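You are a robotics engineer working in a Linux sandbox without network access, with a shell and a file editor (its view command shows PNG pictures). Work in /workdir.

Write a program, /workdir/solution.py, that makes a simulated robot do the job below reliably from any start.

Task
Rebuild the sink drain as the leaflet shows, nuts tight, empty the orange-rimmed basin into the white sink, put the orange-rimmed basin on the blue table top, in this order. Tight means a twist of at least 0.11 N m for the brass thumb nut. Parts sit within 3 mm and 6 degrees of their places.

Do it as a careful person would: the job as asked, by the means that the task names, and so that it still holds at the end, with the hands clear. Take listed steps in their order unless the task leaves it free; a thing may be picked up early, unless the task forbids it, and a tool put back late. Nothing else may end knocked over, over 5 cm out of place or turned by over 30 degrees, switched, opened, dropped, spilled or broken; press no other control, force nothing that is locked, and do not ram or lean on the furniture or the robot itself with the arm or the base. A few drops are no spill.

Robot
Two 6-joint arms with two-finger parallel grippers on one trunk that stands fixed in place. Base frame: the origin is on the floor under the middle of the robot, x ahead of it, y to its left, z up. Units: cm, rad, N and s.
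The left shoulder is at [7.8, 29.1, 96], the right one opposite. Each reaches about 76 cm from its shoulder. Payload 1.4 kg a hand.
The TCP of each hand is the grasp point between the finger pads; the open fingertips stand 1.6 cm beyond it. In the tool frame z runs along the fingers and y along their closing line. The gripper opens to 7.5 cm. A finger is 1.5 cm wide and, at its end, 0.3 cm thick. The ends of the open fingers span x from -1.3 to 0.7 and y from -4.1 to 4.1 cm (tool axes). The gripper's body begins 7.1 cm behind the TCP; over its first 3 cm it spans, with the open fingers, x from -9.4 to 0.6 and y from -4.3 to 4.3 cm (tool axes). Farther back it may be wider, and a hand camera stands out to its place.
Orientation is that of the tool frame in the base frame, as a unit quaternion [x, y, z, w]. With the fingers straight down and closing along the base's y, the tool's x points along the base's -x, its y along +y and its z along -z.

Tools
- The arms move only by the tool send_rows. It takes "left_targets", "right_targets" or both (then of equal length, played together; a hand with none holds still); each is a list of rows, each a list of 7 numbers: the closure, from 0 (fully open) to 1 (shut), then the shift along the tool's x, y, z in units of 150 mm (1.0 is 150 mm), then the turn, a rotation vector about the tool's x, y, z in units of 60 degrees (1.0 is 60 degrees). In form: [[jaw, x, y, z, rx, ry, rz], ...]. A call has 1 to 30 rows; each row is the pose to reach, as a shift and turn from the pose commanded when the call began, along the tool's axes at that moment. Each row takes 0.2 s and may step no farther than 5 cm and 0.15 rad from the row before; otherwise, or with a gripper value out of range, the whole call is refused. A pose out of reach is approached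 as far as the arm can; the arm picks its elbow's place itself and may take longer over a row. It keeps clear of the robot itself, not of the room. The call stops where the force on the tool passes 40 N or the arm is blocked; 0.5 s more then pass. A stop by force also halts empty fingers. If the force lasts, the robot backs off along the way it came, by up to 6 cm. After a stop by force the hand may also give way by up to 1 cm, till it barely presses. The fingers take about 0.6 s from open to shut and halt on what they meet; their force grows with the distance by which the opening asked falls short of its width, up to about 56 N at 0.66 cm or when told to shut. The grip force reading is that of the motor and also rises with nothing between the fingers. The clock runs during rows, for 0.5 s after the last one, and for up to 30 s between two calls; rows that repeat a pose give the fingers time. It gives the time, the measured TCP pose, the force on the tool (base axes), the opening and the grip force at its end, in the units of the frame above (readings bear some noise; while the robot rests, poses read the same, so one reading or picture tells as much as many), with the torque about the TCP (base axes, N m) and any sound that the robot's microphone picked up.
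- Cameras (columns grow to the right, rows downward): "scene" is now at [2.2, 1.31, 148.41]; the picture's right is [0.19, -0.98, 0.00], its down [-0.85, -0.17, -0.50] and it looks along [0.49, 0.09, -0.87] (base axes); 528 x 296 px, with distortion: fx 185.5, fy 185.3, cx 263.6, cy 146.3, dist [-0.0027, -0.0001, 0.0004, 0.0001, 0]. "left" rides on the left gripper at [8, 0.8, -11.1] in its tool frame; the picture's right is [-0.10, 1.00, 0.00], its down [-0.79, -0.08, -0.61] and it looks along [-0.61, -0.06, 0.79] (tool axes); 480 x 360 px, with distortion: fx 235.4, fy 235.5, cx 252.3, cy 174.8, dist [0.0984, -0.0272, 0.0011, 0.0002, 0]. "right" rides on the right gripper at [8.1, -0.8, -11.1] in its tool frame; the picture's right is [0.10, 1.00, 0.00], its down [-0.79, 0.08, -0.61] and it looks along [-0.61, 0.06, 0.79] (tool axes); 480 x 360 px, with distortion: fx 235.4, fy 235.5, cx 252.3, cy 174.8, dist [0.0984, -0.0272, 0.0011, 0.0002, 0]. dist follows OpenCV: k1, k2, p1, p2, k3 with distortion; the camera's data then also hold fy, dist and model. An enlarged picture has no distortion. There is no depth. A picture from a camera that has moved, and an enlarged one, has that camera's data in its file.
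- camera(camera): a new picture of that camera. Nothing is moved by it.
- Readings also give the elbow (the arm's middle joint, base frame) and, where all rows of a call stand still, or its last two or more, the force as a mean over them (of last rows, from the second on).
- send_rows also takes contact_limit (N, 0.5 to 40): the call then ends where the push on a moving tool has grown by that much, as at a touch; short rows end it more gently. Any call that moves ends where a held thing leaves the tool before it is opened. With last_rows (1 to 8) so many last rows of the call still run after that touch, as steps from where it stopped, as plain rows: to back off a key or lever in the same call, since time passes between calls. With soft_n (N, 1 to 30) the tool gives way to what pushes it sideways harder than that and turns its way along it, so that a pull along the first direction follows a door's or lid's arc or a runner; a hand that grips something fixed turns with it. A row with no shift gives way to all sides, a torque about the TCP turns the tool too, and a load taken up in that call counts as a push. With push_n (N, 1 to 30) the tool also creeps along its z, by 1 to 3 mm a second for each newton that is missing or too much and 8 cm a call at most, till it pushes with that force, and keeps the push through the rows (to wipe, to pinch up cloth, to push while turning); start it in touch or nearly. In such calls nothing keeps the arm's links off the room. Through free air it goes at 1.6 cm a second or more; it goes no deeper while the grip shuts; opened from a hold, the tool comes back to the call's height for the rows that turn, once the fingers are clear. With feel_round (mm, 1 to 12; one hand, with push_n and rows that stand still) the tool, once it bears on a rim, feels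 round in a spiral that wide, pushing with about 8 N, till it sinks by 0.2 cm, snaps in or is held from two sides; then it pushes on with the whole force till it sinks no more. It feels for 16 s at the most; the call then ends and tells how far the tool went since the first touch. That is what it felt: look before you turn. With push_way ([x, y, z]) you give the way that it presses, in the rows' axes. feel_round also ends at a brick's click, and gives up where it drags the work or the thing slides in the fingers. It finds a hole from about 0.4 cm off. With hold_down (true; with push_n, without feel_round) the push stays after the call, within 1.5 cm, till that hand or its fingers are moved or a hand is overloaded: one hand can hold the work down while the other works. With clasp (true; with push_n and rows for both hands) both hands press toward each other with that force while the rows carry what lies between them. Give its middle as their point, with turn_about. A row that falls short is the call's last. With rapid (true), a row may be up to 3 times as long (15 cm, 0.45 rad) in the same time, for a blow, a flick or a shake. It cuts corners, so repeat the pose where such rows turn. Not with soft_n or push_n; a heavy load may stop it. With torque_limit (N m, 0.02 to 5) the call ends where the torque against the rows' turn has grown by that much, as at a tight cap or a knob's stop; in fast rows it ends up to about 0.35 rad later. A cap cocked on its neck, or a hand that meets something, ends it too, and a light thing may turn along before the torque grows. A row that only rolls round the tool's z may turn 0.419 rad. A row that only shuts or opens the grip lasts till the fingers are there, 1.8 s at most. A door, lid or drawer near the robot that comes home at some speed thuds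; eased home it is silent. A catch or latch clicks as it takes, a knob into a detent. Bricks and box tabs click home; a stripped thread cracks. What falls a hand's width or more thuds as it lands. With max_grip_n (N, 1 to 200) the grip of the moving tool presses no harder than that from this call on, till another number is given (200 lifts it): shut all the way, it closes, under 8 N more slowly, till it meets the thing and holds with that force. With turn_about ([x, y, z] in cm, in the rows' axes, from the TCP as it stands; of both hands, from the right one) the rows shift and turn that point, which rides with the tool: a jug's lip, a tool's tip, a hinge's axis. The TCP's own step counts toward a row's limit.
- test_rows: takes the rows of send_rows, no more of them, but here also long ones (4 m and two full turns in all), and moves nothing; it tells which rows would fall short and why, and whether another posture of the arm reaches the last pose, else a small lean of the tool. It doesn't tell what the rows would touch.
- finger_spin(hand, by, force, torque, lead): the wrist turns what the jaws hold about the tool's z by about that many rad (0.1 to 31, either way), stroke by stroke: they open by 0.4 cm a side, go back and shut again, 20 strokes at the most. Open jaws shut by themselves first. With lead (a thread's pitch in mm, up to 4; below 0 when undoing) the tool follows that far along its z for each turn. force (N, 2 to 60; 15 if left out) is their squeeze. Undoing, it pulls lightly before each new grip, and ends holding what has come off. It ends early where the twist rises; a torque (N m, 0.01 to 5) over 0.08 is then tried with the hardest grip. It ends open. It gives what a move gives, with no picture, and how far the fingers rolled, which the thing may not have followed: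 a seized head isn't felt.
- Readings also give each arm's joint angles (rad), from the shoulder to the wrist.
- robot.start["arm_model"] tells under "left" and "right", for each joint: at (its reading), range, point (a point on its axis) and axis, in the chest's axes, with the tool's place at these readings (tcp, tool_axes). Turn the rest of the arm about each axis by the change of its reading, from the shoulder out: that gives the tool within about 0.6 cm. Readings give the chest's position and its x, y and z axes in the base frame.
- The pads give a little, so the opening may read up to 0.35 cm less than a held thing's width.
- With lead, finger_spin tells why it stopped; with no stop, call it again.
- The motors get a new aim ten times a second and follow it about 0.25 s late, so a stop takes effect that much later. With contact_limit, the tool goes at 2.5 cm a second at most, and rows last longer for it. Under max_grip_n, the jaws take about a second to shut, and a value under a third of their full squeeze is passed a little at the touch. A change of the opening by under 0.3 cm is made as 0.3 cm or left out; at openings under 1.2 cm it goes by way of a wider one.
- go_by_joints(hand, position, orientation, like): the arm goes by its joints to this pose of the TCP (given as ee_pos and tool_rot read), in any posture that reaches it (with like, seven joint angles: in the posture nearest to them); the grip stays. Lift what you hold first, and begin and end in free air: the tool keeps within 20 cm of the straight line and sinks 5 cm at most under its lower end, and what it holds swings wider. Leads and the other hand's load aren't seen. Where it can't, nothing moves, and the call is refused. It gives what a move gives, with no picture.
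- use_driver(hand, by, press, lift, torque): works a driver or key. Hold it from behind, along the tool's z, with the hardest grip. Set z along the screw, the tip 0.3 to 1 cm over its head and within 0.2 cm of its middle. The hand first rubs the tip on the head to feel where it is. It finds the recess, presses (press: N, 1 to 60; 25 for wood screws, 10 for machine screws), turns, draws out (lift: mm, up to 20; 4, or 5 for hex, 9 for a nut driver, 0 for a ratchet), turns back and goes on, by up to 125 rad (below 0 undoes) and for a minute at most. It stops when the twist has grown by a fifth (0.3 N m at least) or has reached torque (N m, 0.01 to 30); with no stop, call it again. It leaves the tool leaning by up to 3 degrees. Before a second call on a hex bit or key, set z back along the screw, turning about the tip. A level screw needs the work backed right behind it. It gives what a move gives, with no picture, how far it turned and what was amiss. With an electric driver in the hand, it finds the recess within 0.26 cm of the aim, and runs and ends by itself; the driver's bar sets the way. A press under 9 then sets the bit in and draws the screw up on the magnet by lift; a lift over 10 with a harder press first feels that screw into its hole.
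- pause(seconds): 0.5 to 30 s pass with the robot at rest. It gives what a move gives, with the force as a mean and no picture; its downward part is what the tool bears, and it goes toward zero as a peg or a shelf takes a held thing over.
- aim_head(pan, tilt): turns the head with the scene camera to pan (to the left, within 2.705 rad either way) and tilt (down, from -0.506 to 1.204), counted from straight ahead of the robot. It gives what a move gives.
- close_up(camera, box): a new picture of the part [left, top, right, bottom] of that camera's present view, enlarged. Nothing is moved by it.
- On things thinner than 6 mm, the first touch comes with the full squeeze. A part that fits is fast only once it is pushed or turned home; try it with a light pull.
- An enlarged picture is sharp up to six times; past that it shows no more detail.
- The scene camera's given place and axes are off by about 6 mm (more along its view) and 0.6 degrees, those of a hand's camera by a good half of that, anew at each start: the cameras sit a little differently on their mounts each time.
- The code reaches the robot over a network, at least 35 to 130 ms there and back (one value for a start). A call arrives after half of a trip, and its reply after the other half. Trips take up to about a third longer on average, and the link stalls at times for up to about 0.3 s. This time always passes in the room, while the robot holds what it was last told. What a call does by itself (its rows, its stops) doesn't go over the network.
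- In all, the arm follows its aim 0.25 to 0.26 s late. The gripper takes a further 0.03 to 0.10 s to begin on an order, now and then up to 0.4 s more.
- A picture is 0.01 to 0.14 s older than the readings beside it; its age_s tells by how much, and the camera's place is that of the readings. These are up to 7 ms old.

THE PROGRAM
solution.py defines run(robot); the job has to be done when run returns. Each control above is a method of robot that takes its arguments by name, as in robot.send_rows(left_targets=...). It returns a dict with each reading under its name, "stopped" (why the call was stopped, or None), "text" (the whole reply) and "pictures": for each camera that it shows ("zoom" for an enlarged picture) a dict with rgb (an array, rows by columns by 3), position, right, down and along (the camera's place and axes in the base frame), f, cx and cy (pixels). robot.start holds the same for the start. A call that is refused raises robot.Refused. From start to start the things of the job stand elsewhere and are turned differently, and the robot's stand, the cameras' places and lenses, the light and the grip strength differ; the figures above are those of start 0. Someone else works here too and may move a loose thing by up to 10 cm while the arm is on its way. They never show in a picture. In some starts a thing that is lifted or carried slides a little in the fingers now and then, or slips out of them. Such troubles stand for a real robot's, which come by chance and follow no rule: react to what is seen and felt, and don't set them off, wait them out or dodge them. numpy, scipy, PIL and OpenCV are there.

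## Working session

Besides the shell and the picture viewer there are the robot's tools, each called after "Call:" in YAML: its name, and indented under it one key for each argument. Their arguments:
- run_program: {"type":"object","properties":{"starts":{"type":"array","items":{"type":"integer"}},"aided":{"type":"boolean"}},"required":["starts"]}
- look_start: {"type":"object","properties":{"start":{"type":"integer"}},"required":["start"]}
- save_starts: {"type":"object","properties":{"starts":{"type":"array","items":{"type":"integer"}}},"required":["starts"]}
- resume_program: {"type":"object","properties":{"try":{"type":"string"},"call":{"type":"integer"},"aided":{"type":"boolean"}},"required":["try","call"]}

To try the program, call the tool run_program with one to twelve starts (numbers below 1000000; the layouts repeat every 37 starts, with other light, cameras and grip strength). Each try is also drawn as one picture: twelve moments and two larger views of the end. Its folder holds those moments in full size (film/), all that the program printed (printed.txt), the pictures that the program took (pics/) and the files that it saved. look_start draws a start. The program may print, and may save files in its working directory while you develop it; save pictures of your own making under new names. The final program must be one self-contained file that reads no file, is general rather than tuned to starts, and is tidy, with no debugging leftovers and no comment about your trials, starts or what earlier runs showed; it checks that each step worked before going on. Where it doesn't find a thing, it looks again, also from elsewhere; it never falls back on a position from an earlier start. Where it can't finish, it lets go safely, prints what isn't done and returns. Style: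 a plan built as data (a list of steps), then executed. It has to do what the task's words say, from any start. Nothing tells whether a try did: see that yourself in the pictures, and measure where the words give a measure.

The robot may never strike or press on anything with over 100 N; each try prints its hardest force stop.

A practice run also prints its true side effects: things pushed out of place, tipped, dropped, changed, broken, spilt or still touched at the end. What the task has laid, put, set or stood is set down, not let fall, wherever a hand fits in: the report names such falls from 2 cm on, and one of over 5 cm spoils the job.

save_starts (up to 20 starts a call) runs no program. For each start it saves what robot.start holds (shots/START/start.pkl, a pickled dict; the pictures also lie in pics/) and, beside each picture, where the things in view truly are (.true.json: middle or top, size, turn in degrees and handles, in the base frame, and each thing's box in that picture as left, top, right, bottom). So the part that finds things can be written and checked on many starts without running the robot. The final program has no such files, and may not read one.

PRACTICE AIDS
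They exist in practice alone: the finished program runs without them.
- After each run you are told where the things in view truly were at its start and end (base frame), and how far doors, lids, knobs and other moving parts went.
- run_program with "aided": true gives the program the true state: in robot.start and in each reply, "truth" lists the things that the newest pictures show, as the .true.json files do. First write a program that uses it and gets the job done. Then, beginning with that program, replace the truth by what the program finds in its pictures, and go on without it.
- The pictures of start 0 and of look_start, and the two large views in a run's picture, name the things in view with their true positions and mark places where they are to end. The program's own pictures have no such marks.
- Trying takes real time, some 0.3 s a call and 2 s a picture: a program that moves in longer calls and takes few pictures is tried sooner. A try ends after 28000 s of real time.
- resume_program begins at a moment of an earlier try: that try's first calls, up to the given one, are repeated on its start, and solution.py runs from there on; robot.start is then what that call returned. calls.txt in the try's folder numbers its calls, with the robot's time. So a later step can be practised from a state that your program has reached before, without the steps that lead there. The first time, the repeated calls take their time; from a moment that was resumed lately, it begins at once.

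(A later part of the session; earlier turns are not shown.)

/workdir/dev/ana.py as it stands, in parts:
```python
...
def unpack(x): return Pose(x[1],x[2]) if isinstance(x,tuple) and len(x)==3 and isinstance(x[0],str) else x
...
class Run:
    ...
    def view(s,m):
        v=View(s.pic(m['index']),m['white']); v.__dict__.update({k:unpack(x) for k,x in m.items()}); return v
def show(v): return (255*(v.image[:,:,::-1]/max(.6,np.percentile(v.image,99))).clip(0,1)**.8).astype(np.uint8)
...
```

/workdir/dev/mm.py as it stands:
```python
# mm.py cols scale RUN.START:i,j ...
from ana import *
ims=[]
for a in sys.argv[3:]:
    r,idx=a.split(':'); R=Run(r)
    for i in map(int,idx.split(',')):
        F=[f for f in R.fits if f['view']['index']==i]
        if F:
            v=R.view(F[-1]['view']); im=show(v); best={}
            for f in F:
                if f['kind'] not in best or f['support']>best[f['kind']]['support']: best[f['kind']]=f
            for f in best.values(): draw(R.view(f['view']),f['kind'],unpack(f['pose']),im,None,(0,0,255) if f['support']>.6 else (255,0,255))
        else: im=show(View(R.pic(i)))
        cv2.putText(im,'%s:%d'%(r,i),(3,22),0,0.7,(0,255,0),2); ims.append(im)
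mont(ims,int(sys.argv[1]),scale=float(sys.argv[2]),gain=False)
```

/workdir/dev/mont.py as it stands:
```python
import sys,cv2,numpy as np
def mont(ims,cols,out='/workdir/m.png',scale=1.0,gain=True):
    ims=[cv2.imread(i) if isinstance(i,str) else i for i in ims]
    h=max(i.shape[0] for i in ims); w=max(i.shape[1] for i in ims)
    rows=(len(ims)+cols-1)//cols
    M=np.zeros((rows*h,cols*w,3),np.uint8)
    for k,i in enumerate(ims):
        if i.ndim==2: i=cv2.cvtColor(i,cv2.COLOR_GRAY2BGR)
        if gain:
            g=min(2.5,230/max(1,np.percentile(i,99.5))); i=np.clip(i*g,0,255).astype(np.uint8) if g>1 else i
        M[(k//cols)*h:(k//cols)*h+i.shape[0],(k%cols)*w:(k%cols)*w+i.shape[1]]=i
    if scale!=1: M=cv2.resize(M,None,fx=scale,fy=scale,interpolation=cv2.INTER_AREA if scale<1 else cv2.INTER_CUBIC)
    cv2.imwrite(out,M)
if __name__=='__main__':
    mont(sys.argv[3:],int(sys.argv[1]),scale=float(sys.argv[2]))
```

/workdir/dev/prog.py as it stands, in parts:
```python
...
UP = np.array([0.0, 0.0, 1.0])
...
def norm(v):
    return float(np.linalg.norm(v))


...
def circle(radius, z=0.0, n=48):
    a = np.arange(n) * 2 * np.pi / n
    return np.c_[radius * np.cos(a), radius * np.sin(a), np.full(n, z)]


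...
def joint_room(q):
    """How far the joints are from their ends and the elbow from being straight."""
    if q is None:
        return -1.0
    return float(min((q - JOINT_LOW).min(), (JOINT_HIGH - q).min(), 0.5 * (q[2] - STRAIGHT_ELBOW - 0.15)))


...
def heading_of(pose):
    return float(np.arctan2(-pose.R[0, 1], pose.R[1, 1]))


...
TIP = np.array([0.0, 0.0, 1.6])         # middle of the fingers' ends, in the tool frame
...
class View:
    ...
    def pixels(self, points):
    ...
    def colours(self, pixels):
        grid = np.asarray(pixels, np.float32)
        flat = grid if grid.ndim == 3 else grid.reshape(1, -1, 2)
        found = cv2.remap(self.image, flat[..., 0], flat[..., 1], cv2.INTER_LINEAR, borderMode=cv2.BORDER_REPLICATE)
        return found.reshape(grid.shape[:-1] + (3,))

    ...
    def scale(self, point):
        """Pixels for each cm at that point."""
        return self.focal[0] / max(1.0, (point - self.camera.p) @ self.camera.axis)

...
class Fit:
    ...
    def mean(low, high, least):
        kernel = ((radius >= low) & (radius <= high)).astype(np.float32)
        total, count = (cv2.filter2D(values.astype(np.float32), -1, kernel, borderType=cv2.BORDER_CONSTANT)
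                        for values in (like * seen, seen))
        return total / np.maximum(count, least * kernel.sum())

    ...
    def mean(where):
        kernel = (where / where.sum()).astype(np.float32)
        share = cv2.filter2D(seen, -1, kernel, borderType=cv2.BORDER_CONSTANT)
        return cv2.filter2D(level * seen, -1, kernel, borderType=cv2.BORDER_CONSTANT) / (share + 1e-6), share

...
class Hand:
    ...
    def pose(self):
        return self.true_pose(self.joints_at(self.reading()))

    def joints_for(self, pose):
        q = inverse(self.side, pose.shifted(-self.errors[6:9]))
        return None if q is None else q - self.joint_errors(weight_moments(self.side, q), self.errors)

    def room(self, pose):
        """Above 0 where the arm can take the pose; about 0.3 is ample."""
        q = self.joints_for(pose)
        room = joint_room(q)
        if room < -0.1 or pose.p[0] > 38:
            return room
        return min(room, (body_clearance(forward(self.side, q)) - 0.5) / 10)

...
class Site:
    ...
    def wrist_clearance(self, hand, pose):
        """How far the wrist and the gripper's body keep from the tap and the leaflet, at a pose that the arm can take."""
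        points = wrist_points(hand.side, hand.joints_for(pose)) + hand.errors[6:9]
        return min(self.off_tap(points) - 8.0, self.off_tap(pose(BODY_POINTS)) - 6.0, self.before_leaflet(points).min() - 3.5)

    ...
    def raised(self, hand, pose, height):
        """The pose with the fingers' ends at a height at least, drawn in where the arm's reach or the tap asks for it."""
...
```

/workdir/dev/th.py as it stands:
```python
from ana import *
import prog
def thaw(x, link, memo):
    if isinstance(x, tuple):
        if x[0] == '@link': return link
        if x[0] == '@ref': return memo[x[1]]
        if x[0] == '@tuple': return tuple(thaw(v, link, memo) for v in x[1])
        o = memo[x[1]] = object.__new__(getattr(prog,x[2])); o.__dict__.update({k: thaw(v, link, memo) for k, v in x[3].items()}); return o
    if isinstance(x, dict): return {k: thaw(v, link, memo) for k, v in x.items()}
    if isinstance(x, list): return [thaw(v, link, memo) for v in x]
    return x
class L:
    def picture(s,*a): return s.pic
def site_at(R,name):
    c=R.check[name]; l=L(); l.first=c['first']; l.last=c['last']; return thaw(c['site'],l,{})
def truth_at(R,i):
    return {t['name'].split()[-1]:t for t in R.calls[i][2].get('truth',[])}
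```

View /workdir/m.png

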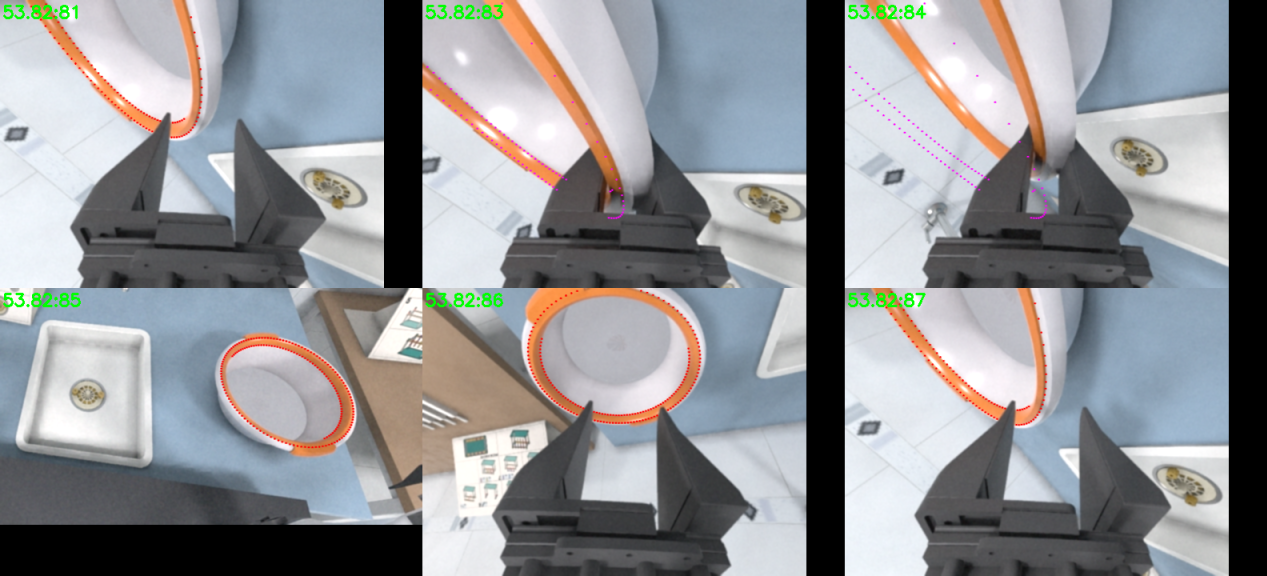

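```bash
cd /workdir; sed -n '/===== put in the float/,/< take/p' runs/053_start85/lines.txt | grep -v "creep" | cut -c1-190 | head -40; echo; sed -n '/TROUBLE the ring slipped/,/CHECK 6/p' runs/053_start85/lines.txt | grep -v "fit#" | cut -c1-200 | awk 'NR<8 || NR>22' | head -40; cd dev; python3 mm.py 4 0.6 53.85:26,27,29,30,32,33,34
```

```text
[78 134s p24] ===== put in the float ball and centre it
[81 141s p25] survey grate[48.8 22.2] sieve[42.6 12.7] funnel[27.1 16.4] ring[49.5 42.5] ball[21.1 16.5] nut[22.7 32.7] nut[33.5 20.1] ball[21.4 16.  75.1] y162.0 t0
[81 141s p25] > take  ball 4 [41.43 -9.23 67.  ]
[81 141s p25] < best_hand  ball P[21.06 16.52 74.  ] t0.00 [41.43 -9.23 67.  ] = (R (2.85 2.86 0.55))  ball[21.4 16.  75.1] y162.0 t0
      fit#29 p26 ball at [20.53 16.78 74.39] d [ 1.19 -0.24  0.39] tilt [ 0.3 -0. ] sup 0.46 seen 1.00 err 0.31
[84 156s p26] < sight_part  R ball P[21.06 16.52 74.  ] t0.00 1.00 = P[20.53 16.78 74.39] t0.00  ball[21.4 16.  75.1] y162.0 t0
      fit#30 p27 ball at [20.6  16.8  74.55] d [0.06 0.02 0.16] tilt [ 0.3 -0. ] sup 0.29 seen 1.00 err 0.24
      fit#31 p27 ball at [20.6  16.8  74.55] d [0.06 0.02 0.16] tilt [ 0.3 -0. ] sup 0.29 seen 1.00 err 0.24
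      fit#32 p27 ball at [20.69 16.76 74.65] d [ 0.16 -0.02  0.26] tilt [ 4.2 -0.6] sup 0.29 seen 1.00 err 0.30
[88 159s p27] < sight_part  R ball P[20.53 16.78 74.39] t0.00 0.30 = None  ball[21.4 16.  75.1] y162.0 t0
[88 159s p27] TROUBLE the ball is not where it was seen ball[21.4 16.  75.1] y162.0 t0
[88 159s p27] > let_go  L 96.40
[88 159s p27] < let_go = None  ball[21.4 16.  75.1] y162.0 t0
[88 159s p27] > let_go  R 79.39
[89 160s p27] < let_go = None  ball[21.4 16.  75.1] y162.0 t0
[93 174s p28] survey grate[48.8 22.2] sieve[42.6 12.7] funnel[27.1 16.4] ring[49.5 42.5] ball[21.1 16.5] nut[22.7 32.7] nut[33.5 20.1] ball[21.4 16.  75.1] y162.0 t0
[93 174s p28] > take  ball 4 [41.43 -9.23 67.  ]
[93 174s p28] < best_hand  ball P[21.06 16.52 74.  ] t0.00 [41.43 -9.23 67.  ] = (R (3.85 2.86 0.55))  ball[21.4 16.  75.1] y162.0 t0
      fit#33 p29 ball at [20.41 16.8  74.39] d [ 1.35 -0.24  0.39] tilt [ 0.3 -0.1] sup 0.48 seen 1.00 err 0.46
[96 189s p29] < sight_part  R ball P[21.06 16.52 74.  ] t0.00 1.00 = P[20.41 16.8  74.39] t0.01  ball[21.4 16.  75.1] y162.0 t0
      fit#34 p30 ball at [20.47 16.86 74.52] d [0.06 0.06 0.13] tilt [ 0.3 -0. ] sup 0.33 seen 1.00 err 0.50
      fit#35 p30 ball at [20.47 16.86 74.52] d [0.06 0.06 0.13] tilt [ 0.3 -0. ] sup 0.33 seen 1.00 err 0.50
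      fit#36 p30 ball at [20.46 16.84 74.53] d [0.05 0.04 0.14] tilt [1.7 0.9] sup 0.31 seen 1.00 err 0.75
[100 192s p30] < sight_part  R ball P[20.41 16.8  74.39] t0.01 0.30 = None  ball[21.4 16.  75.1] y162.0 t0
[100 192s p30] TROUBLE the ball is not where it was seen ball[21.4 16.  75.1] y162.0 t0
[100 192s p30] > let_go  L 96.40
[100 192s p30] < let_go = None  ball[21.4 16.  75.1] y162.0 t0
[100 192s p30] > let_go  R 79.39
[101 193s p30] < let_go = None  ball[21.4 16.  75.1] y162.0 t0
[105 207s p31] survey grate[48.8 22.2] sieve[42.6 12.7] funnel[27.1 16.4] ring[49.5 42.5] ball[21.1 16.5] nut[22.7 32.7] nut[33.5 20.1] ball[21.4 16.  75.1] y162.0 t0
[105 207s p31] > take  ball 4 [41.43 -9.23 67.  ]
[105 207s p31] < best_hand  ball P[21.06 16.51 74.  ] t0.00 [41.43 -9.23 67.  ] = (R (4.35 0.06 -0.05))  ball[21.4 16.  75.1] y162.0 t0
      fit#37 p32 ball at [21.03 16.91 74.29] d [-0.08 -0.04  0.29] tilt [-0. -0.] sup 0.83 seen 1.00 err 0.38
[108 220s p32] < sight_part  R ball P[21.06 16.51 74.  ] t0.00 1.00 = P[21.03 16.91 74.29] t0.00  ball[21.4 16.  75.1] y162.0 t0
[115 228s p32] set_gap r 1.60 -> 2.04 34N ball[21.4 15.9 75.2] y162.0 t2
      fit#38 p33 ball at [20.97 16.71 75.58] d [0. 0. 0.] tilt [0.4 0.5] sup 0.00 seen 0.00 err inf
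      fit#39 p33 ball at [20.97 16.71 75.58] d [0. 0. 0.] tilt [0.4 0.5] sup 0.00 seen 0.00 err inf
[117 230s p33] sight_held False p33 moved [0. 0. 0.] held [20.99 16.71 75.58] ax[0.3 0.5] yaw -0.2 ball[21.3 15.8 76.7] y162.0 t3
[117 230s p33] < take = R  ball[21.3 15.8 76.7] y162.0 t3

[207 347s p44] TROUBLE the ring slipped out of the fingers ring[55.4 24.  74.6] y-91.0 t5
[207 347s p44] > let_go  L 72.77
[208 348s p44] set_gap l 1.60 -> 1.59 0N ring[55.4 24.  74.6] y-91.0 t5
[209 349s p44] < let_go = None  ring[55.4 24.  74.6] y-91.0 t5
[209 349s p44] > let_go  R 96.40
[209 349s p44] < let_go = None  ring[55.4 24.  74.6] y-91.0 t5
[212 357s p45] survey grate[48.7 22.2] sieve[42.6 12.7] funnel[28.5 16.9] ring[55.1 24.6] nut[22.7 32.7] nut[33.5 20.1] ring[55.4 24.  74.6] y-91.0 t5
[228 387s p48] creep l tip [41.85 -8.83 69.21] miss [-0.07 -0.14 -0.04] F [-1.  1.  1.] gap 3.72 held [41.9  -8.72 69.19] ax[-0.1  0. ] ring[42.4 -9.4 69.4] y147.0 t1
[229 387s p49] sight_held True p49 moved [0.04 0.   0.03] held [41.91 -8.69 69.15] ax[-0.4 -0.2] yaw -121.9 ring[42.4 -9.4 69.4] y147.0 t1
[229 387s p49] < sight_drain  L p49 [41.43 -9.23 67.  ] = [41.22 -9.42 66.88]  ring[42.4 -9.4 69.4] y147.0 t1
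[230 388s p49] creep l tip [41.64 -9.3  68.58] miss [-0.22 -0.02  0.  ] F [-1.  2.  0.] gap 3.72 held [41.69 -9.16 68.52] ax[-0.2 -0.1] ring[42.2 -9.8 68.8] y147.0 t1
[231 389s p49] creep l tip [41.3  -9.4  68.06] miss [-0.01 -0.03  0.12] F [ 5. -4. -1.] gap 3.72 held [41.36 -9.27 68.  ] ax[-0.2 -0.1] ring[41.9 -9.8 68.2] y147.0 t1
[232 389s p50] sight_held True p50 moved [ 0.01 -0.    0.01] held [41.35 -9.27 67.99] ax[-0.3 -0.1] yaw -122.0 ring[41.8 -9.8 68.1] y147.0 t1
[232 389s p50] < sight_drain  L p50 [41.22 -9.42 66.88] = [41.21 -9.46 66.93]  ring[41.8 -9.8 68.1] y147.0 t1
[233 390s p50] creep l tip [41.26 -9.68 68.09] miss [-0.1   0.08 -0.19] F [ 3. -2. -1.] gap 3.72 held [41.31 -9.54 68.01] ax[-0.4  0.2] ring[ 41.8 -10.1  68.3] y147.0 t1
[233 390s p50] > lower_to L f 0.90 -2.75
[234 391s p50] creep l tip [41.24 -9.63 67.42] miss [-0.09  0.03 -0.02] F [-0. -0. -1.] gap 3.72 held [41.3  -9.49 67.34] ax[-0.4 -0. ] ring[ 41.8 -10.1  67.6] y147.0 t1
[235 392s p50] creep l tip [41.04 -9.64 66.8 ] miss [0.11 0.04 0.1 ] F [-2.  2.  1.] gap 3.72 held [41.1  -9.5  66.73] ax[-0.1 -0.1] ring[ 41.6 -10.1  67. ] y147.0 t1
[236 393s p50] creep l tip [41.01 -9.62 66.38] miss [0.15 0.02 0.02] F [-5.  4.  2.] gap 3.75 held [41.06 -9.49 66.31] ax[-0.1 -0.1] ring[ 41.6 -10.1  66.6] y147.0 t1
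[237 394s p50] creep l tip [41.18 -9.71 66.26] miss [-0.03  0.11 -0.36] F [0. 0. 1.] gap 3.75 held [41.24 -9.57 66.18] ax[-0.3  0.1] ring[ 41.7 -10.2  66.5] y147.0 t1
[238 395s p50] creep l tip [41.13 -9.6  64.69] miss [ 0.02 -0.    0.21] F [-2.  1.  0.] gap 3.75 held [41.19 -9.46 64.62] ax[-0.2 -0.2] ring[ 41.7 -10.1  64.9] y147.0 t1
[239 396s p50] creep l tip [41.26 -9.7  64.3 ] miss [-0.11  0.1  -0.05] F [-1.  2.  1.] gap 3.75 held [41.32 -9.56 64.22] ax[-0.3 -0. ] ring[ 41.8 -10.2  64.5] y147.0 t1
[239 396s p50] < lower_to = None  ring[ 41.8 -10.2  64.5] y147.0 t1
[239 396s p50] < lower_in = None  ring[ 41.8 -10.2  64.5] y147.0 t1
[239 396s p50] > let_go  L 73.00
[240 398s p50] set_gap l 1.60 -> 1.56 0N ring[ 41.8 -10.2  64.5] y147.0 t0
[240 398s p50] TROUBLE a pose is out of the left arm's reach ring[ 41.8 -10.2  64.5] y147.0 t0
[240 398s p50] > let_go  L 66.25
[241 398s p50] set_gap l 1.60 -> 1.56 0N ring[ 41.8 -10.2  64.5] y147.0 t0
[242 399s p50] < let_go = None  ring[ 41.8 -10.2  64.5] y147.0 t0
[242 399s p50] > let_go  R 96.40
[242 399s p50] < let_go = None  ring[ 41.8 -10.2  64.5] y147.0 t0
[245 408s p51] survey grate[48.8 22.2] sieve[42.6 12.7] funnel[28.5 16.9] nut[22.7 32.7] nut[33.5 20.1] ring[ 41.8 -10.2  64.5] y147.0 t0
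[249 417s p52] < sight_drain  R p52 [41.43 -9.23 67.  ] = [41.37 -9.12 67.  ]  ring[ 41.8 -10.2  64.5] y147.0 t0
[249 417s p52] < sight_in_drain  R ring [0. 0. 0.] = P[ 0.08 -0.07  0.03] t0.05  ring[ 41.8 -10.2  64.5] y147.0 t0
[249 417s p52] CHECK 6 call 249
```

View /workdir/m.png

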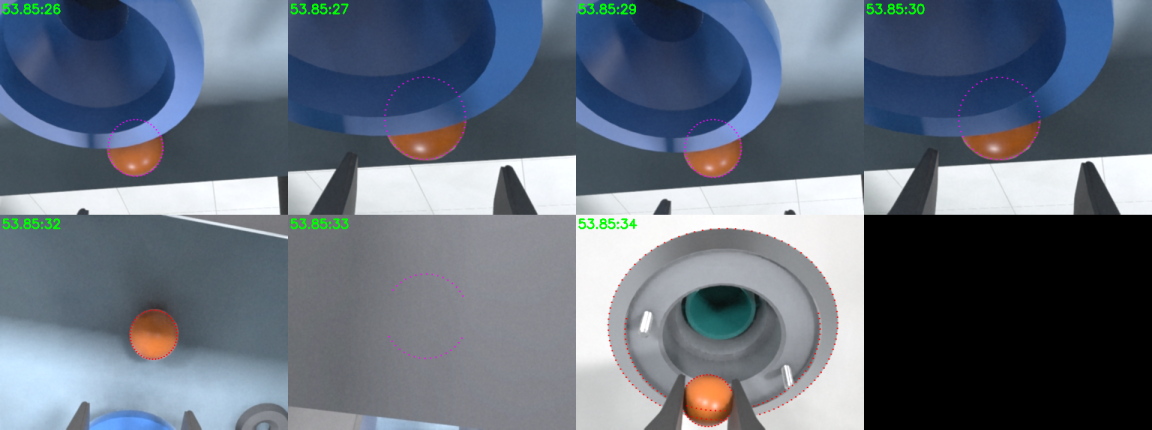

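```bash
cd /workdir/dev; cat > g21.py <<'E'
from th import *
R=Run('53.85'); site=site_at(R,'6'); h=site.hands['left']
site.link.last=R.calls[239][2]
h.goal=h.pose(); print(h.goal(TIP), heading_of(h.goal), h.goal.axis, h.room(h.goal), site.wrist_clearance(h,h.goal))
for z in np.arange(64.5,75,1.0):
    p=site.raised(h,h.goal,z); q=h.joints_for(p)
    print(z,p(TIP),p.axis,joint_room(q), None if q is None else site.wrist_clearance(h,p), q)
E
python3 g21.py; grep "best_hand  ring\|> lower_in" /workdir/runs/053_start85/lines.txt | cut -c1-170
```

```text
[40.87 -9.32 63.61] -1.8388864781878864 [-0.11 -0.28 -0.95] 0.18962121136926197 7.3590609024694125
64.5 [40.87 -9.32 64.5 ] [-0.11 -0.28 -0.95] 0.1977191375075198 6.812543005111365 [ 0.83  1.41  0.79  0.76  1.26 -0.94]
65.5 [40.87 -9.32 65.5 ] [-0.11 -0.28 -0.95] 0.20525363566902588 6.23934529834742 [ 0.83  1.38  0.8   0.77  1.26 -0.94]
66.5 [40.87 -9.32 66.5 ] [-0.11 -0.28 -0.95] 0.21123717244769946 5.715291869329425 [ 0.83  1.35  0.81  0.78  1.26 -0.94]
67.5 [40.87 -9.32 67.5 ] [-0.11 -0.28 -0.95] 0.21575559745245232 5.24621148698505 [ 0.83  1.33  0.82  0.8   1.26 -0.94]
68.5 [40.87 -9.32 68.5 ] [-0.11 -0.28 -0.95] 0.21886895870738765 4.838127829835933 [ 0.83  1.3   0.83  0.82  1.26 -0.94]
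69.5 [40.87 -9.32 69.5 ] [-0.11 -0.28 -0.95] 0.22061643137215853 4.497015710942598 [ 0.83  1.28  0.83  0.84  1.26 -0.94]
70.5 [40.87 -9.32 70.5 ] [-0.11 -0.28 -0.95] 0.22101927686206968 4.22848016377413 [ 0.83  1.26  0.83  0.86  1.26 -0.94]
71.5 [40.87 -9.32 71.5 ] [-0.11 -0.28 -0.95] 0.2200823651917692 4.037379866833513 [ 0.83  1.24  0.83  0.88  1.26 -0.94]
72.5 [40.87 -9.32 72.5 ] [-0.11 -0.28 -0.95] 0.2177945142943638 3.9274390456919708 [ 0.83  1.22  0.83  0.9   1.26 -0.94]
73.5 [40.87 -9.32 73.5 ] [-0.11 -0.28 -0.95] 0.2141277009128011 3.900888279249372 [ 0.83  1.21  0.82  0.92  1.26 -0.94]
74.5 [40.87 -9.32 74.5 ] [-0.11 -0.28 -0.95] 0.2090350149136086 3.9145421066583808 [ 0.83  1.19  0.81  0.95  1.26 -0.94]
[55 105s p21] > lower_in  L [0. 0. 0.] -0.24 -7.20
[117 230s p33] > lower_in  R [0. 0. 0.] 0.33 -4.30
[194 326s p41] < best_hand  ring P[49.54 42.47 74.  ] t0.00 [41.43 -9.23 67.  ] = (L (0.04 0.28 0.35))  ring[50.1 42.  74.4] y-57.0 t0
[206 341s p44] > lower_in  L [0. 0. 0.] -1.04 -2.75
[212 357s p45] < best_hand  ring P[55.06 24.64 74.  ] t0.00 [41.43 -9.23 67.  ] = (L (1.11 0.29 0.30))  ring[55.4 24.  74.6] y-91.0 t5
[225 380s p48] > lower_in  L [0. 0. 0.] -1.84 -2.75
[263 445s p56] > lower_in  R [0. 0. 0.] 0.73 -3.05
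[294 489s p63] > lower_in  R [ 0.2  -0.22  0.  ] 0.73 -1.05
[325 531s p71] > lower_in  L [0. 0. 0.] -0.62 -0.40
[353 569s p78] > lower_in  L [0.  3.9 0. ] -0.58 0.40
[440 844s p86] > lower_in  R [ 0.  -3.9  0. ] 0.44 0.40
```

```bash
cd /workdir/dev; grep "sight_part\|sight_in_drain\|sight_held" /workdir/runs/052_start77/lines.txt | grep "nut" | cut -c1-140 | head -14; cat mm.py ana.py
```

```text
[327 470s p68] < sight_part  L nut P[48.7  44.93 74.  ] t0.00 1.00 = P[47.97 44.89 74.11] t0.01  nut[32.6 47.4 74.7] y-66.0 t0 nut2[49.5 44.
[331 473s p69] < sight_part  L nut P[47.97 44.89 74.11] t0.01 0.30 = P[47.93 44.79 74.15] t0.02  nut[32.6 47.4 74.7] y-66.0 t0 nut2[49.5 44.
[336 478s p70] sight_held True p70 moved [-0.11  0.02 -0.07] held [47.65 44.67 75.64] ax[ 0.5 -0.8] yaw 0.1 nut[32.6 47.4 74.7] y-66.0 t0 nu
[343 495s p72] < sight_part  L nut P[49.6  27.92 74.  ] t0.00 1.00 = P[49.17 28.   74.01] t0.02  nut[32.6 47.4 74.7] y-66.0 t0 nut2[50.4 27.
[347 499s p73] < sight_part  L nut P[49.17 28.   74.01] t0.02 0.30 = P[49.14 27.8  74.06] t0.00  nut[32.6 47.4 74.7] y-66.0 t0 nut2[50.4 27.
[352 504s p74] sight_held True p74 moved [-0.02  0.01 -0.  ] held [48.9  27.94 75.41] ax[ 0.7 -0.5] yaw 0.2 nut[32.6 47.4 74.7] y-66.0 t0 nu
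[356 509s p75] sight_held True p75 moved [ 0.01 -0.01 -0.  ] held [46.12  9.39 69.65] ax[-0.1 -0.4] yaw -70.9 nut[32.6 47.4 74.7] y-66.0 t0 
[359 512s p76] sight_held True p76 moved [ 0.02  0.02 -0.03] held [45.96  8.95 68.81] ax[-0.1 -0.1] yaw -70.9 nut[32.6 47.4 74.7] y-66.0 t0 
[366 518s p77] < sight_in_drain  L nut [0.  3.9 0. ] = P[-0.06  0.11 -0.16] t0.08  nut[32.6 47.4 74.7] y-66.0 t0 nut2[46.9  8.9 67.5] y15.0 
[464 944s p80] < sight_in_drain  L nut [0.  3.9 0. ] = P[-0.11  0.14 -0.1 ] t0.03  nut[32.6 47.4 74.7] y-66.0 t0 nut2[46.9  8.9 67.5] y49.0 
[562 1371s p83] < sight_in_drain  L nut [0.  3.9 0. ] = P[-0.08  0.12 -0.16] t0.01  nut[32.6 47.4 74.7] y-66.0 t0 nut2[46.9  8.9 67.5] y126.
[660 1799s p86] < sight_in_drain  L nut [0.  3.9 0. ] = P[-0.06  0.05 -0.13] t0.05  nut[32.6 47.4 74.7] y-66.0 t0 nut2[46.9  8.9 67.5] y160.
[758 2226s p89] < sight_in_drain  L nut [0.  3.9 0. ] = P[-0.03  0.06 -0.2 ] t0.05  nut[32.6 47.4 74.7] y-66.0 t0 nut2[46.9  8.9 67.5] y146.
[856 2652s p92] < sight_in_drain  L nut [0.  3.9 0. ] = P[-0.06  0.08 -0.21] t0.02  nut[32.6 47.4 74.7] y-66.0 t0 nut2[46.9  8.9 67.5] y-154
# mm.py cols scale RUN.START:i,j ...
from ana import *
ims=[]
for a in sys.argv[3:]:
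    r,idx=a.split(':'); R=Run(r)
    for i in map(int,idx.split(',')):
        F=[f for f in R.fits if f['view']['index']==i]
        if F:
            v=R.view(F[-1]['view']); im=show(v); best={}
            for f in F:
                if f['kind'] not in best or f['support']>best[f['kind']]['support']: best[f['kind']]=f
            for f in best.values(): draw(R.view(f['view']),f['kind'],unpack(f['pose']),im,None,(0,0,255) if f['support']>.6 else (255,0,255))
        else: im=show(View(R.pic(i)))
        cv2.putText(im,'%s:%d'%(r,i),(3,22),0,0.7,(0,255,0),2); ims.append(im)
mont(ims,int(sys.argv[1]),scale=float(sys.argv[2]),gain=False)
from prog import *
import pickle,glob,json,sys,os
from mont import mont
np.set_printoptions(precision=2,suppress=True,linewidth=200)
def unpack(x): return Pose(x[1],x[2]) if isinstance(x,tuple) and len(x)==3 and isinstance(x[0],str) else x
def rundir(d):
    a=str(d).split('.'); return glob.glob('/workdir/runs/%03d_start%s'%(int(a[0]),a[1] if len(a)>1 else '*'))[0]
class Run:
    def __init__(s,d=-1):
        s.dir=rundir(d)
        s.__dict__.update(pickle.load(open(s.dir+'/log.pkl','rb'))); s.pics=sorted(glob.glob(s.dir+'/pics/*.png'),key=lambda f:int(os.path.basename(f).split('_')[0]))
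        s.off=len(s.pics)-getattr(s,'npic',len(s.pics))
    def bgr(s,i): return cv2.imread(s.pics[i+s.off])
    def pic(s,i):
        p=json.load(open(s.pics[i+s.off][:-4]+'.json')); p['rgb']=s.bgr(i)[:,:,::-1]; return p
    def view(s,m):
        v=View(s.pic(m['index']),m['white']); v.__dict__.update({k:unpack(x) for k,x in m.items()}); return v
def show(v): return (255*(v.image[:,:,::-1]/max(.6,np.percentile(v.image,99))).clip(0,1)**.8).astype(np.uint8)
def draw(v,kind,pose,im=None,rims=None,col=(0,0,255)):
    im=show(v) if im is None else im
    P=pose(outline(kind,pose,v.camera.p)[0])
    for u in v.pixels(P[v.sees(P)]): cv2.circle(im,tuple(np.int32(u*16).tolist()),10,col,-1,cv2.LINE_AA,4)
    return im
def pics(R,idx,cols=4,scale=0.7):
    ims=[]
    for i in idx:
        F=[f for f in R.fits if f['view']['index']==i]
        if F:
            v=R.view(F[-1]['view']); im=show(v); last={f['kind']:f for f in F}
            for f in last.values(): draw(R.view(f['view']),f['kind'],unpack(f['pose']),im,f['rims'] and [Rim(*r) for r in f['rims']],(0,0,255) if f['support']>.6 else (255,0,255))
        else: im=show(View(R.pic(i)))
        cv2.putText(im,str(i),(3,22),0,0.8,(0,255,0),2); ims.append(im)
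    mont(ims,cols,scale=scale,gain=False)
if __name__=='__main__':
    pics(Run(sys.argv[1]),eval('np.r_[%s]'%sys.argv[2]),int(sys.argv[3]) if len(sys.argv)>3 else 4,float(sys.argv[4]) if len(sys.argv)>4 else 0.7)
```

```bash
cd /workdir/dev; cat > g22.py <<'E'
from ana import *
# radial profile of the nut's top in every well fitted nut picture
ims=[]
for r in sys.argv[1:]:
    R=Run(r); done=set()
    for f in R.fits:
        i=f['view']['index']
        if f['kind']!='nut' or f['support']<0.6 or i in done: continue
        done.add(i); v=R.view(f['view']); P=unpack(f['pose'])
        rs=np.arange(0.18,0.6,0.04)
        C=np.log(np.array([v.colours(v.pixels(P(circle(x,1.4,24)))) for x in rs]))
        ref=np.median(C[-3:].reshape(-1,3),0)
        d=np.tanh(np.linalg.norm(C-ref,axis=-1)/0.25).mean(1)
        print(r,i,'sc %.0f sup %.2f'%(v.scale(P.p),f['support']),d)
        c=v.pixels(P(1.0*UP)); s=v.scale(P.p)*1.5
        M=np.array([[60/s,0,60-60/s*c[0]],[0,60/s,60-60/s*c[1]]]); im=cv2.warpAffine(show(v),M,(120,120),flags=cv2.INTER_CUBIC); cv2.putText(im,str(i),(2,12),0,0.45,(0,255,0),1); ims.append(im)
mont(ims,9,scale=1.2,gain=False)
E
python3 g22.py 52.77 | head -18
```

```text
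52.77 68 sc 46 sup 0.90 [1.   1.   1.   0.46 0.16 0.1  0.11 0.12 0.1  0.1  0.12]
52.77 69 sc 57 sup 0.82 [1.   1.   1.   0.38 0.11 0.11 0.09 0.12 0.12 0.12 0.12]
52.77 70 sc 60 sup 0.88 [1.   1.   1.   0.38 0.18 0.15 0.14 0.18 0.2  0.24 0.24]
52.77 72 sc 43 sup 0.81 [0.95 0.89 0.88 0.92 0.91 0.88 0.51 0.16 0.1  0.1  0.12]
52.77 73 sc 58 sup 0.75 [0.94 0.95 0.94 0.95 0.93 0.88 0.44 0.15 0.14 0.1  0.13]
52.77 74 sc 59 sup 0.72 [0.92 0.92 0.97 0.98 0.98 0.95 0.55 0.26 0.27 0.29 0.29]
52.77 75 sc 45 sup 0.70 [0.97 1.   1.   1.   1.   0.99 0.63 0.33 0.32 0.31 0.33]
52.77 76 sc 44 sup 0.72 [1.   1.   1.   1.   0.99 0.97 0.58 0.29 0.29 0.31 0.34]
52.77 77 sc 33 sup 0.82 [0.98 0.96 0.98 0.95 0.83 0.55 0.33 0.18 0.12 0.11 0.11]
52.77 80 sc 30 sup 0.85 [0.99 0.99 0.97 0.9  0.79 0.64 0.28 0.13 0.12 0.12 0.13]
52.77 83 sc 30 sup 0.83 [1.   1.   0.99 0.97 0.86 0.67 0.37 0.15 0.11 0.11 0.12]
52.77 86 sc 30 sup 0.81 [1.   1.   0.99 0.97 0.88 0.62 0.25 0.13 0.12 0.12 0.14]
52.77 89 sc 30 sup 0.83 [1.   1.   0.99 0.97 0.91 0.7  0.27 0.13 0.14 0.13 0.12]
52.77 92 sc 30 sup 0.86 [0.99 0.99 0.98 0.94 0.88 0.73 0.39 0.15 0.12 0.12 0.13]
```

View /workdir/m.png

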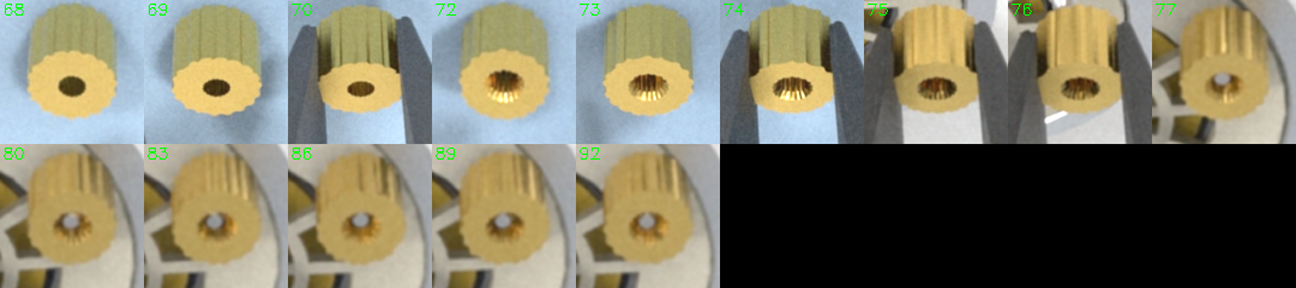

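```bash
cd /workdir/dev; python3 g22.py 53.82 53.83 53.84 53.85 53.86 53.87 53.88 53.89 52.74 52.75 52.76 52.78 52.79 52.81 47.16 47.19 47.3 | sed 's/\[/ /; s/\]//' | awk '{m=($11+$12)/2; if (m>0.3) print $1,$2,$4,$6,m; n++} END {print n}' | sort -k5 -n -r | head -12
```

```text
47.19 72 51 0.93 0.96
47.19 73 66 0.88 0.95
47.19 74 68 0.96 0.81
53.88 74 64 0.93 0.385
53.89 66 59 0.80 0.38
47.16 70 59 0.77 0.375
47.3 75 61 0.84 0.365
53.84 77 64 0.82 0.36
47.16 81 31 0.99 0.36
53.88 73 60 0.82 0.345
52.78 77 31 1.00 0.345
52.78 78 30 1.00 0.34
```

```bash
cd /workdir/dev; python3 g22.py 47.19 | cut -c1-100; grep "sight_part.*nut\|sight_in_drain.*nut" /workdir/runs/047_start19/lines.txt | cut -c1-200
```

```text
47.19 72 sc 51 sup 0.93 [1.   0.92 0.97 0.98 0.97 0.95 0.96 0.98 0.98 0.99 0.99]
47.19 73 sc 66 sup 0.88 [1.   0.99 0.92 0.97 0.96 0.94 0.93 0.93 0.96 0.97 0.97]
47.19 74 sc 68 sup 0.96 [1.   1.   0.97 0.78 0.79 0.83 0.84 0.85 0.85 0.86 0.87]
47.19 75 sc 40 sup 1.00 [1.   1.   0.99 0.77 0.43 0.22 0.1  0.07 0.08 0.09 0.11]
47.19 76 sc 40 sup 1.00 [1.   1.   0.99 0.77 0.42 0.19 0.09 0.07 0.09 0.11 0.12]
47.19 77 sc 33 sup 0.93 [1.   1.   1.   0.79 0.27 0.08 0.05 0.04 0.04 0.04 0.04]
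47.19 82 sc 45 sup 0.98 [1.   1.   1.   0.63 0.1  0.05 0.04 0.05 0.04 0.04 0.04]
47.19 83 sc 63 sup 0.90 [1.   1.   1.   0.47 0.09 0.06 0.06 0.07 0.06 0.05 0.05]
47.19 84 sc 67 sup 0.96 [1.   1.   1.   0.52 0.11 0.12 0.14 0.16 0.18 0.21 0.24]
47.19 85 sc 33 sup 0.97 [1.   1.   0.99 0.81 0.38 0.23 0.22 0.23 0.23 0.25 0.27]
47.19 86 sc 31 sup 0.99 [1.   1.   0.99 0.83 0.42 0.24 0.23 0.25 0.26 0.28 0.29]
47.19 87 sc 24 sup 0.98 [1.   1.   0.99 0.83 0.36 0.11 0.07 0.06 0.06 0.06 0.07]
[321 505s p70] < sight_part R nut P[21.16  9.   74.  ] t0.00 1.00 = None  nut[29.6 40.9 74.7] y-169.0 t0 nut2[21.3  8.4 74.7] y-79.0 t0
[327 525s p72] < sight_part L nut P[21.16  9.01 74.  ] t0.00 1.00 = P[21.25  8.78 74.22] t0.01  nut[29.6 40.9 74.7] y-169.0 t0 nut2[21.3  8.4 74.7] y-79.0 t0
[331 528s p73] < sight_part L nut P[21.25  8.78 74.22] t0.01 0.30 = P[21.26  8.78 74.22] t0.01  nut[29.6 40.9 74.7] y-169.0 t0 nut2[21.3  8.4 74.7] y-79.0 t0
[351 552s p77] < sight_in_drain  L nut [0.  3.9 0. ] = P[-0.05  0.02  0.2 ] t0.01  nut[29.6 40.9 74.7] y-169.0 t0 nut2[41.9 -6.1 68. ] y23.0 t0
[415 804s p80] < sight_part L nut P[29.3  41.94 74.  ] t0.00 1.00 = None  nut[33.9 34.4 74.7] y-152.0 t0 nut2[41.9 -6.1 67.5] y2.0 t0
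[420 814s p82] < sight_part L nut P[33.63 35.38 74.  ] t0.00 1.00 = P[33.46 34.88 74.09] t0.01  nut[33.9 34.4 74.7] y-152.0 t0 nut2[41.9 -6.1 67.5] y2.0 t0
[424 818s p83] < sight_part L nut P[33.46 34.88 74.09] t0.01 0.30 = P[33.44 34.85 74.15] t0.01  nut[33.9 34.4 74.7] y-152.0 t0 nut2[41.9 -6.1 67.5] y2.0 t0
[443 840s p87] < sight_in_drain  L nut [ 0.  -3.9  0. ] = P[ 0.02 -0.06  0.11] t0.01  nut[ 41.9 -13.9  68. ] y146.0 t0 nut2[41.9 -6.1 67.5] y2.0 t0
```

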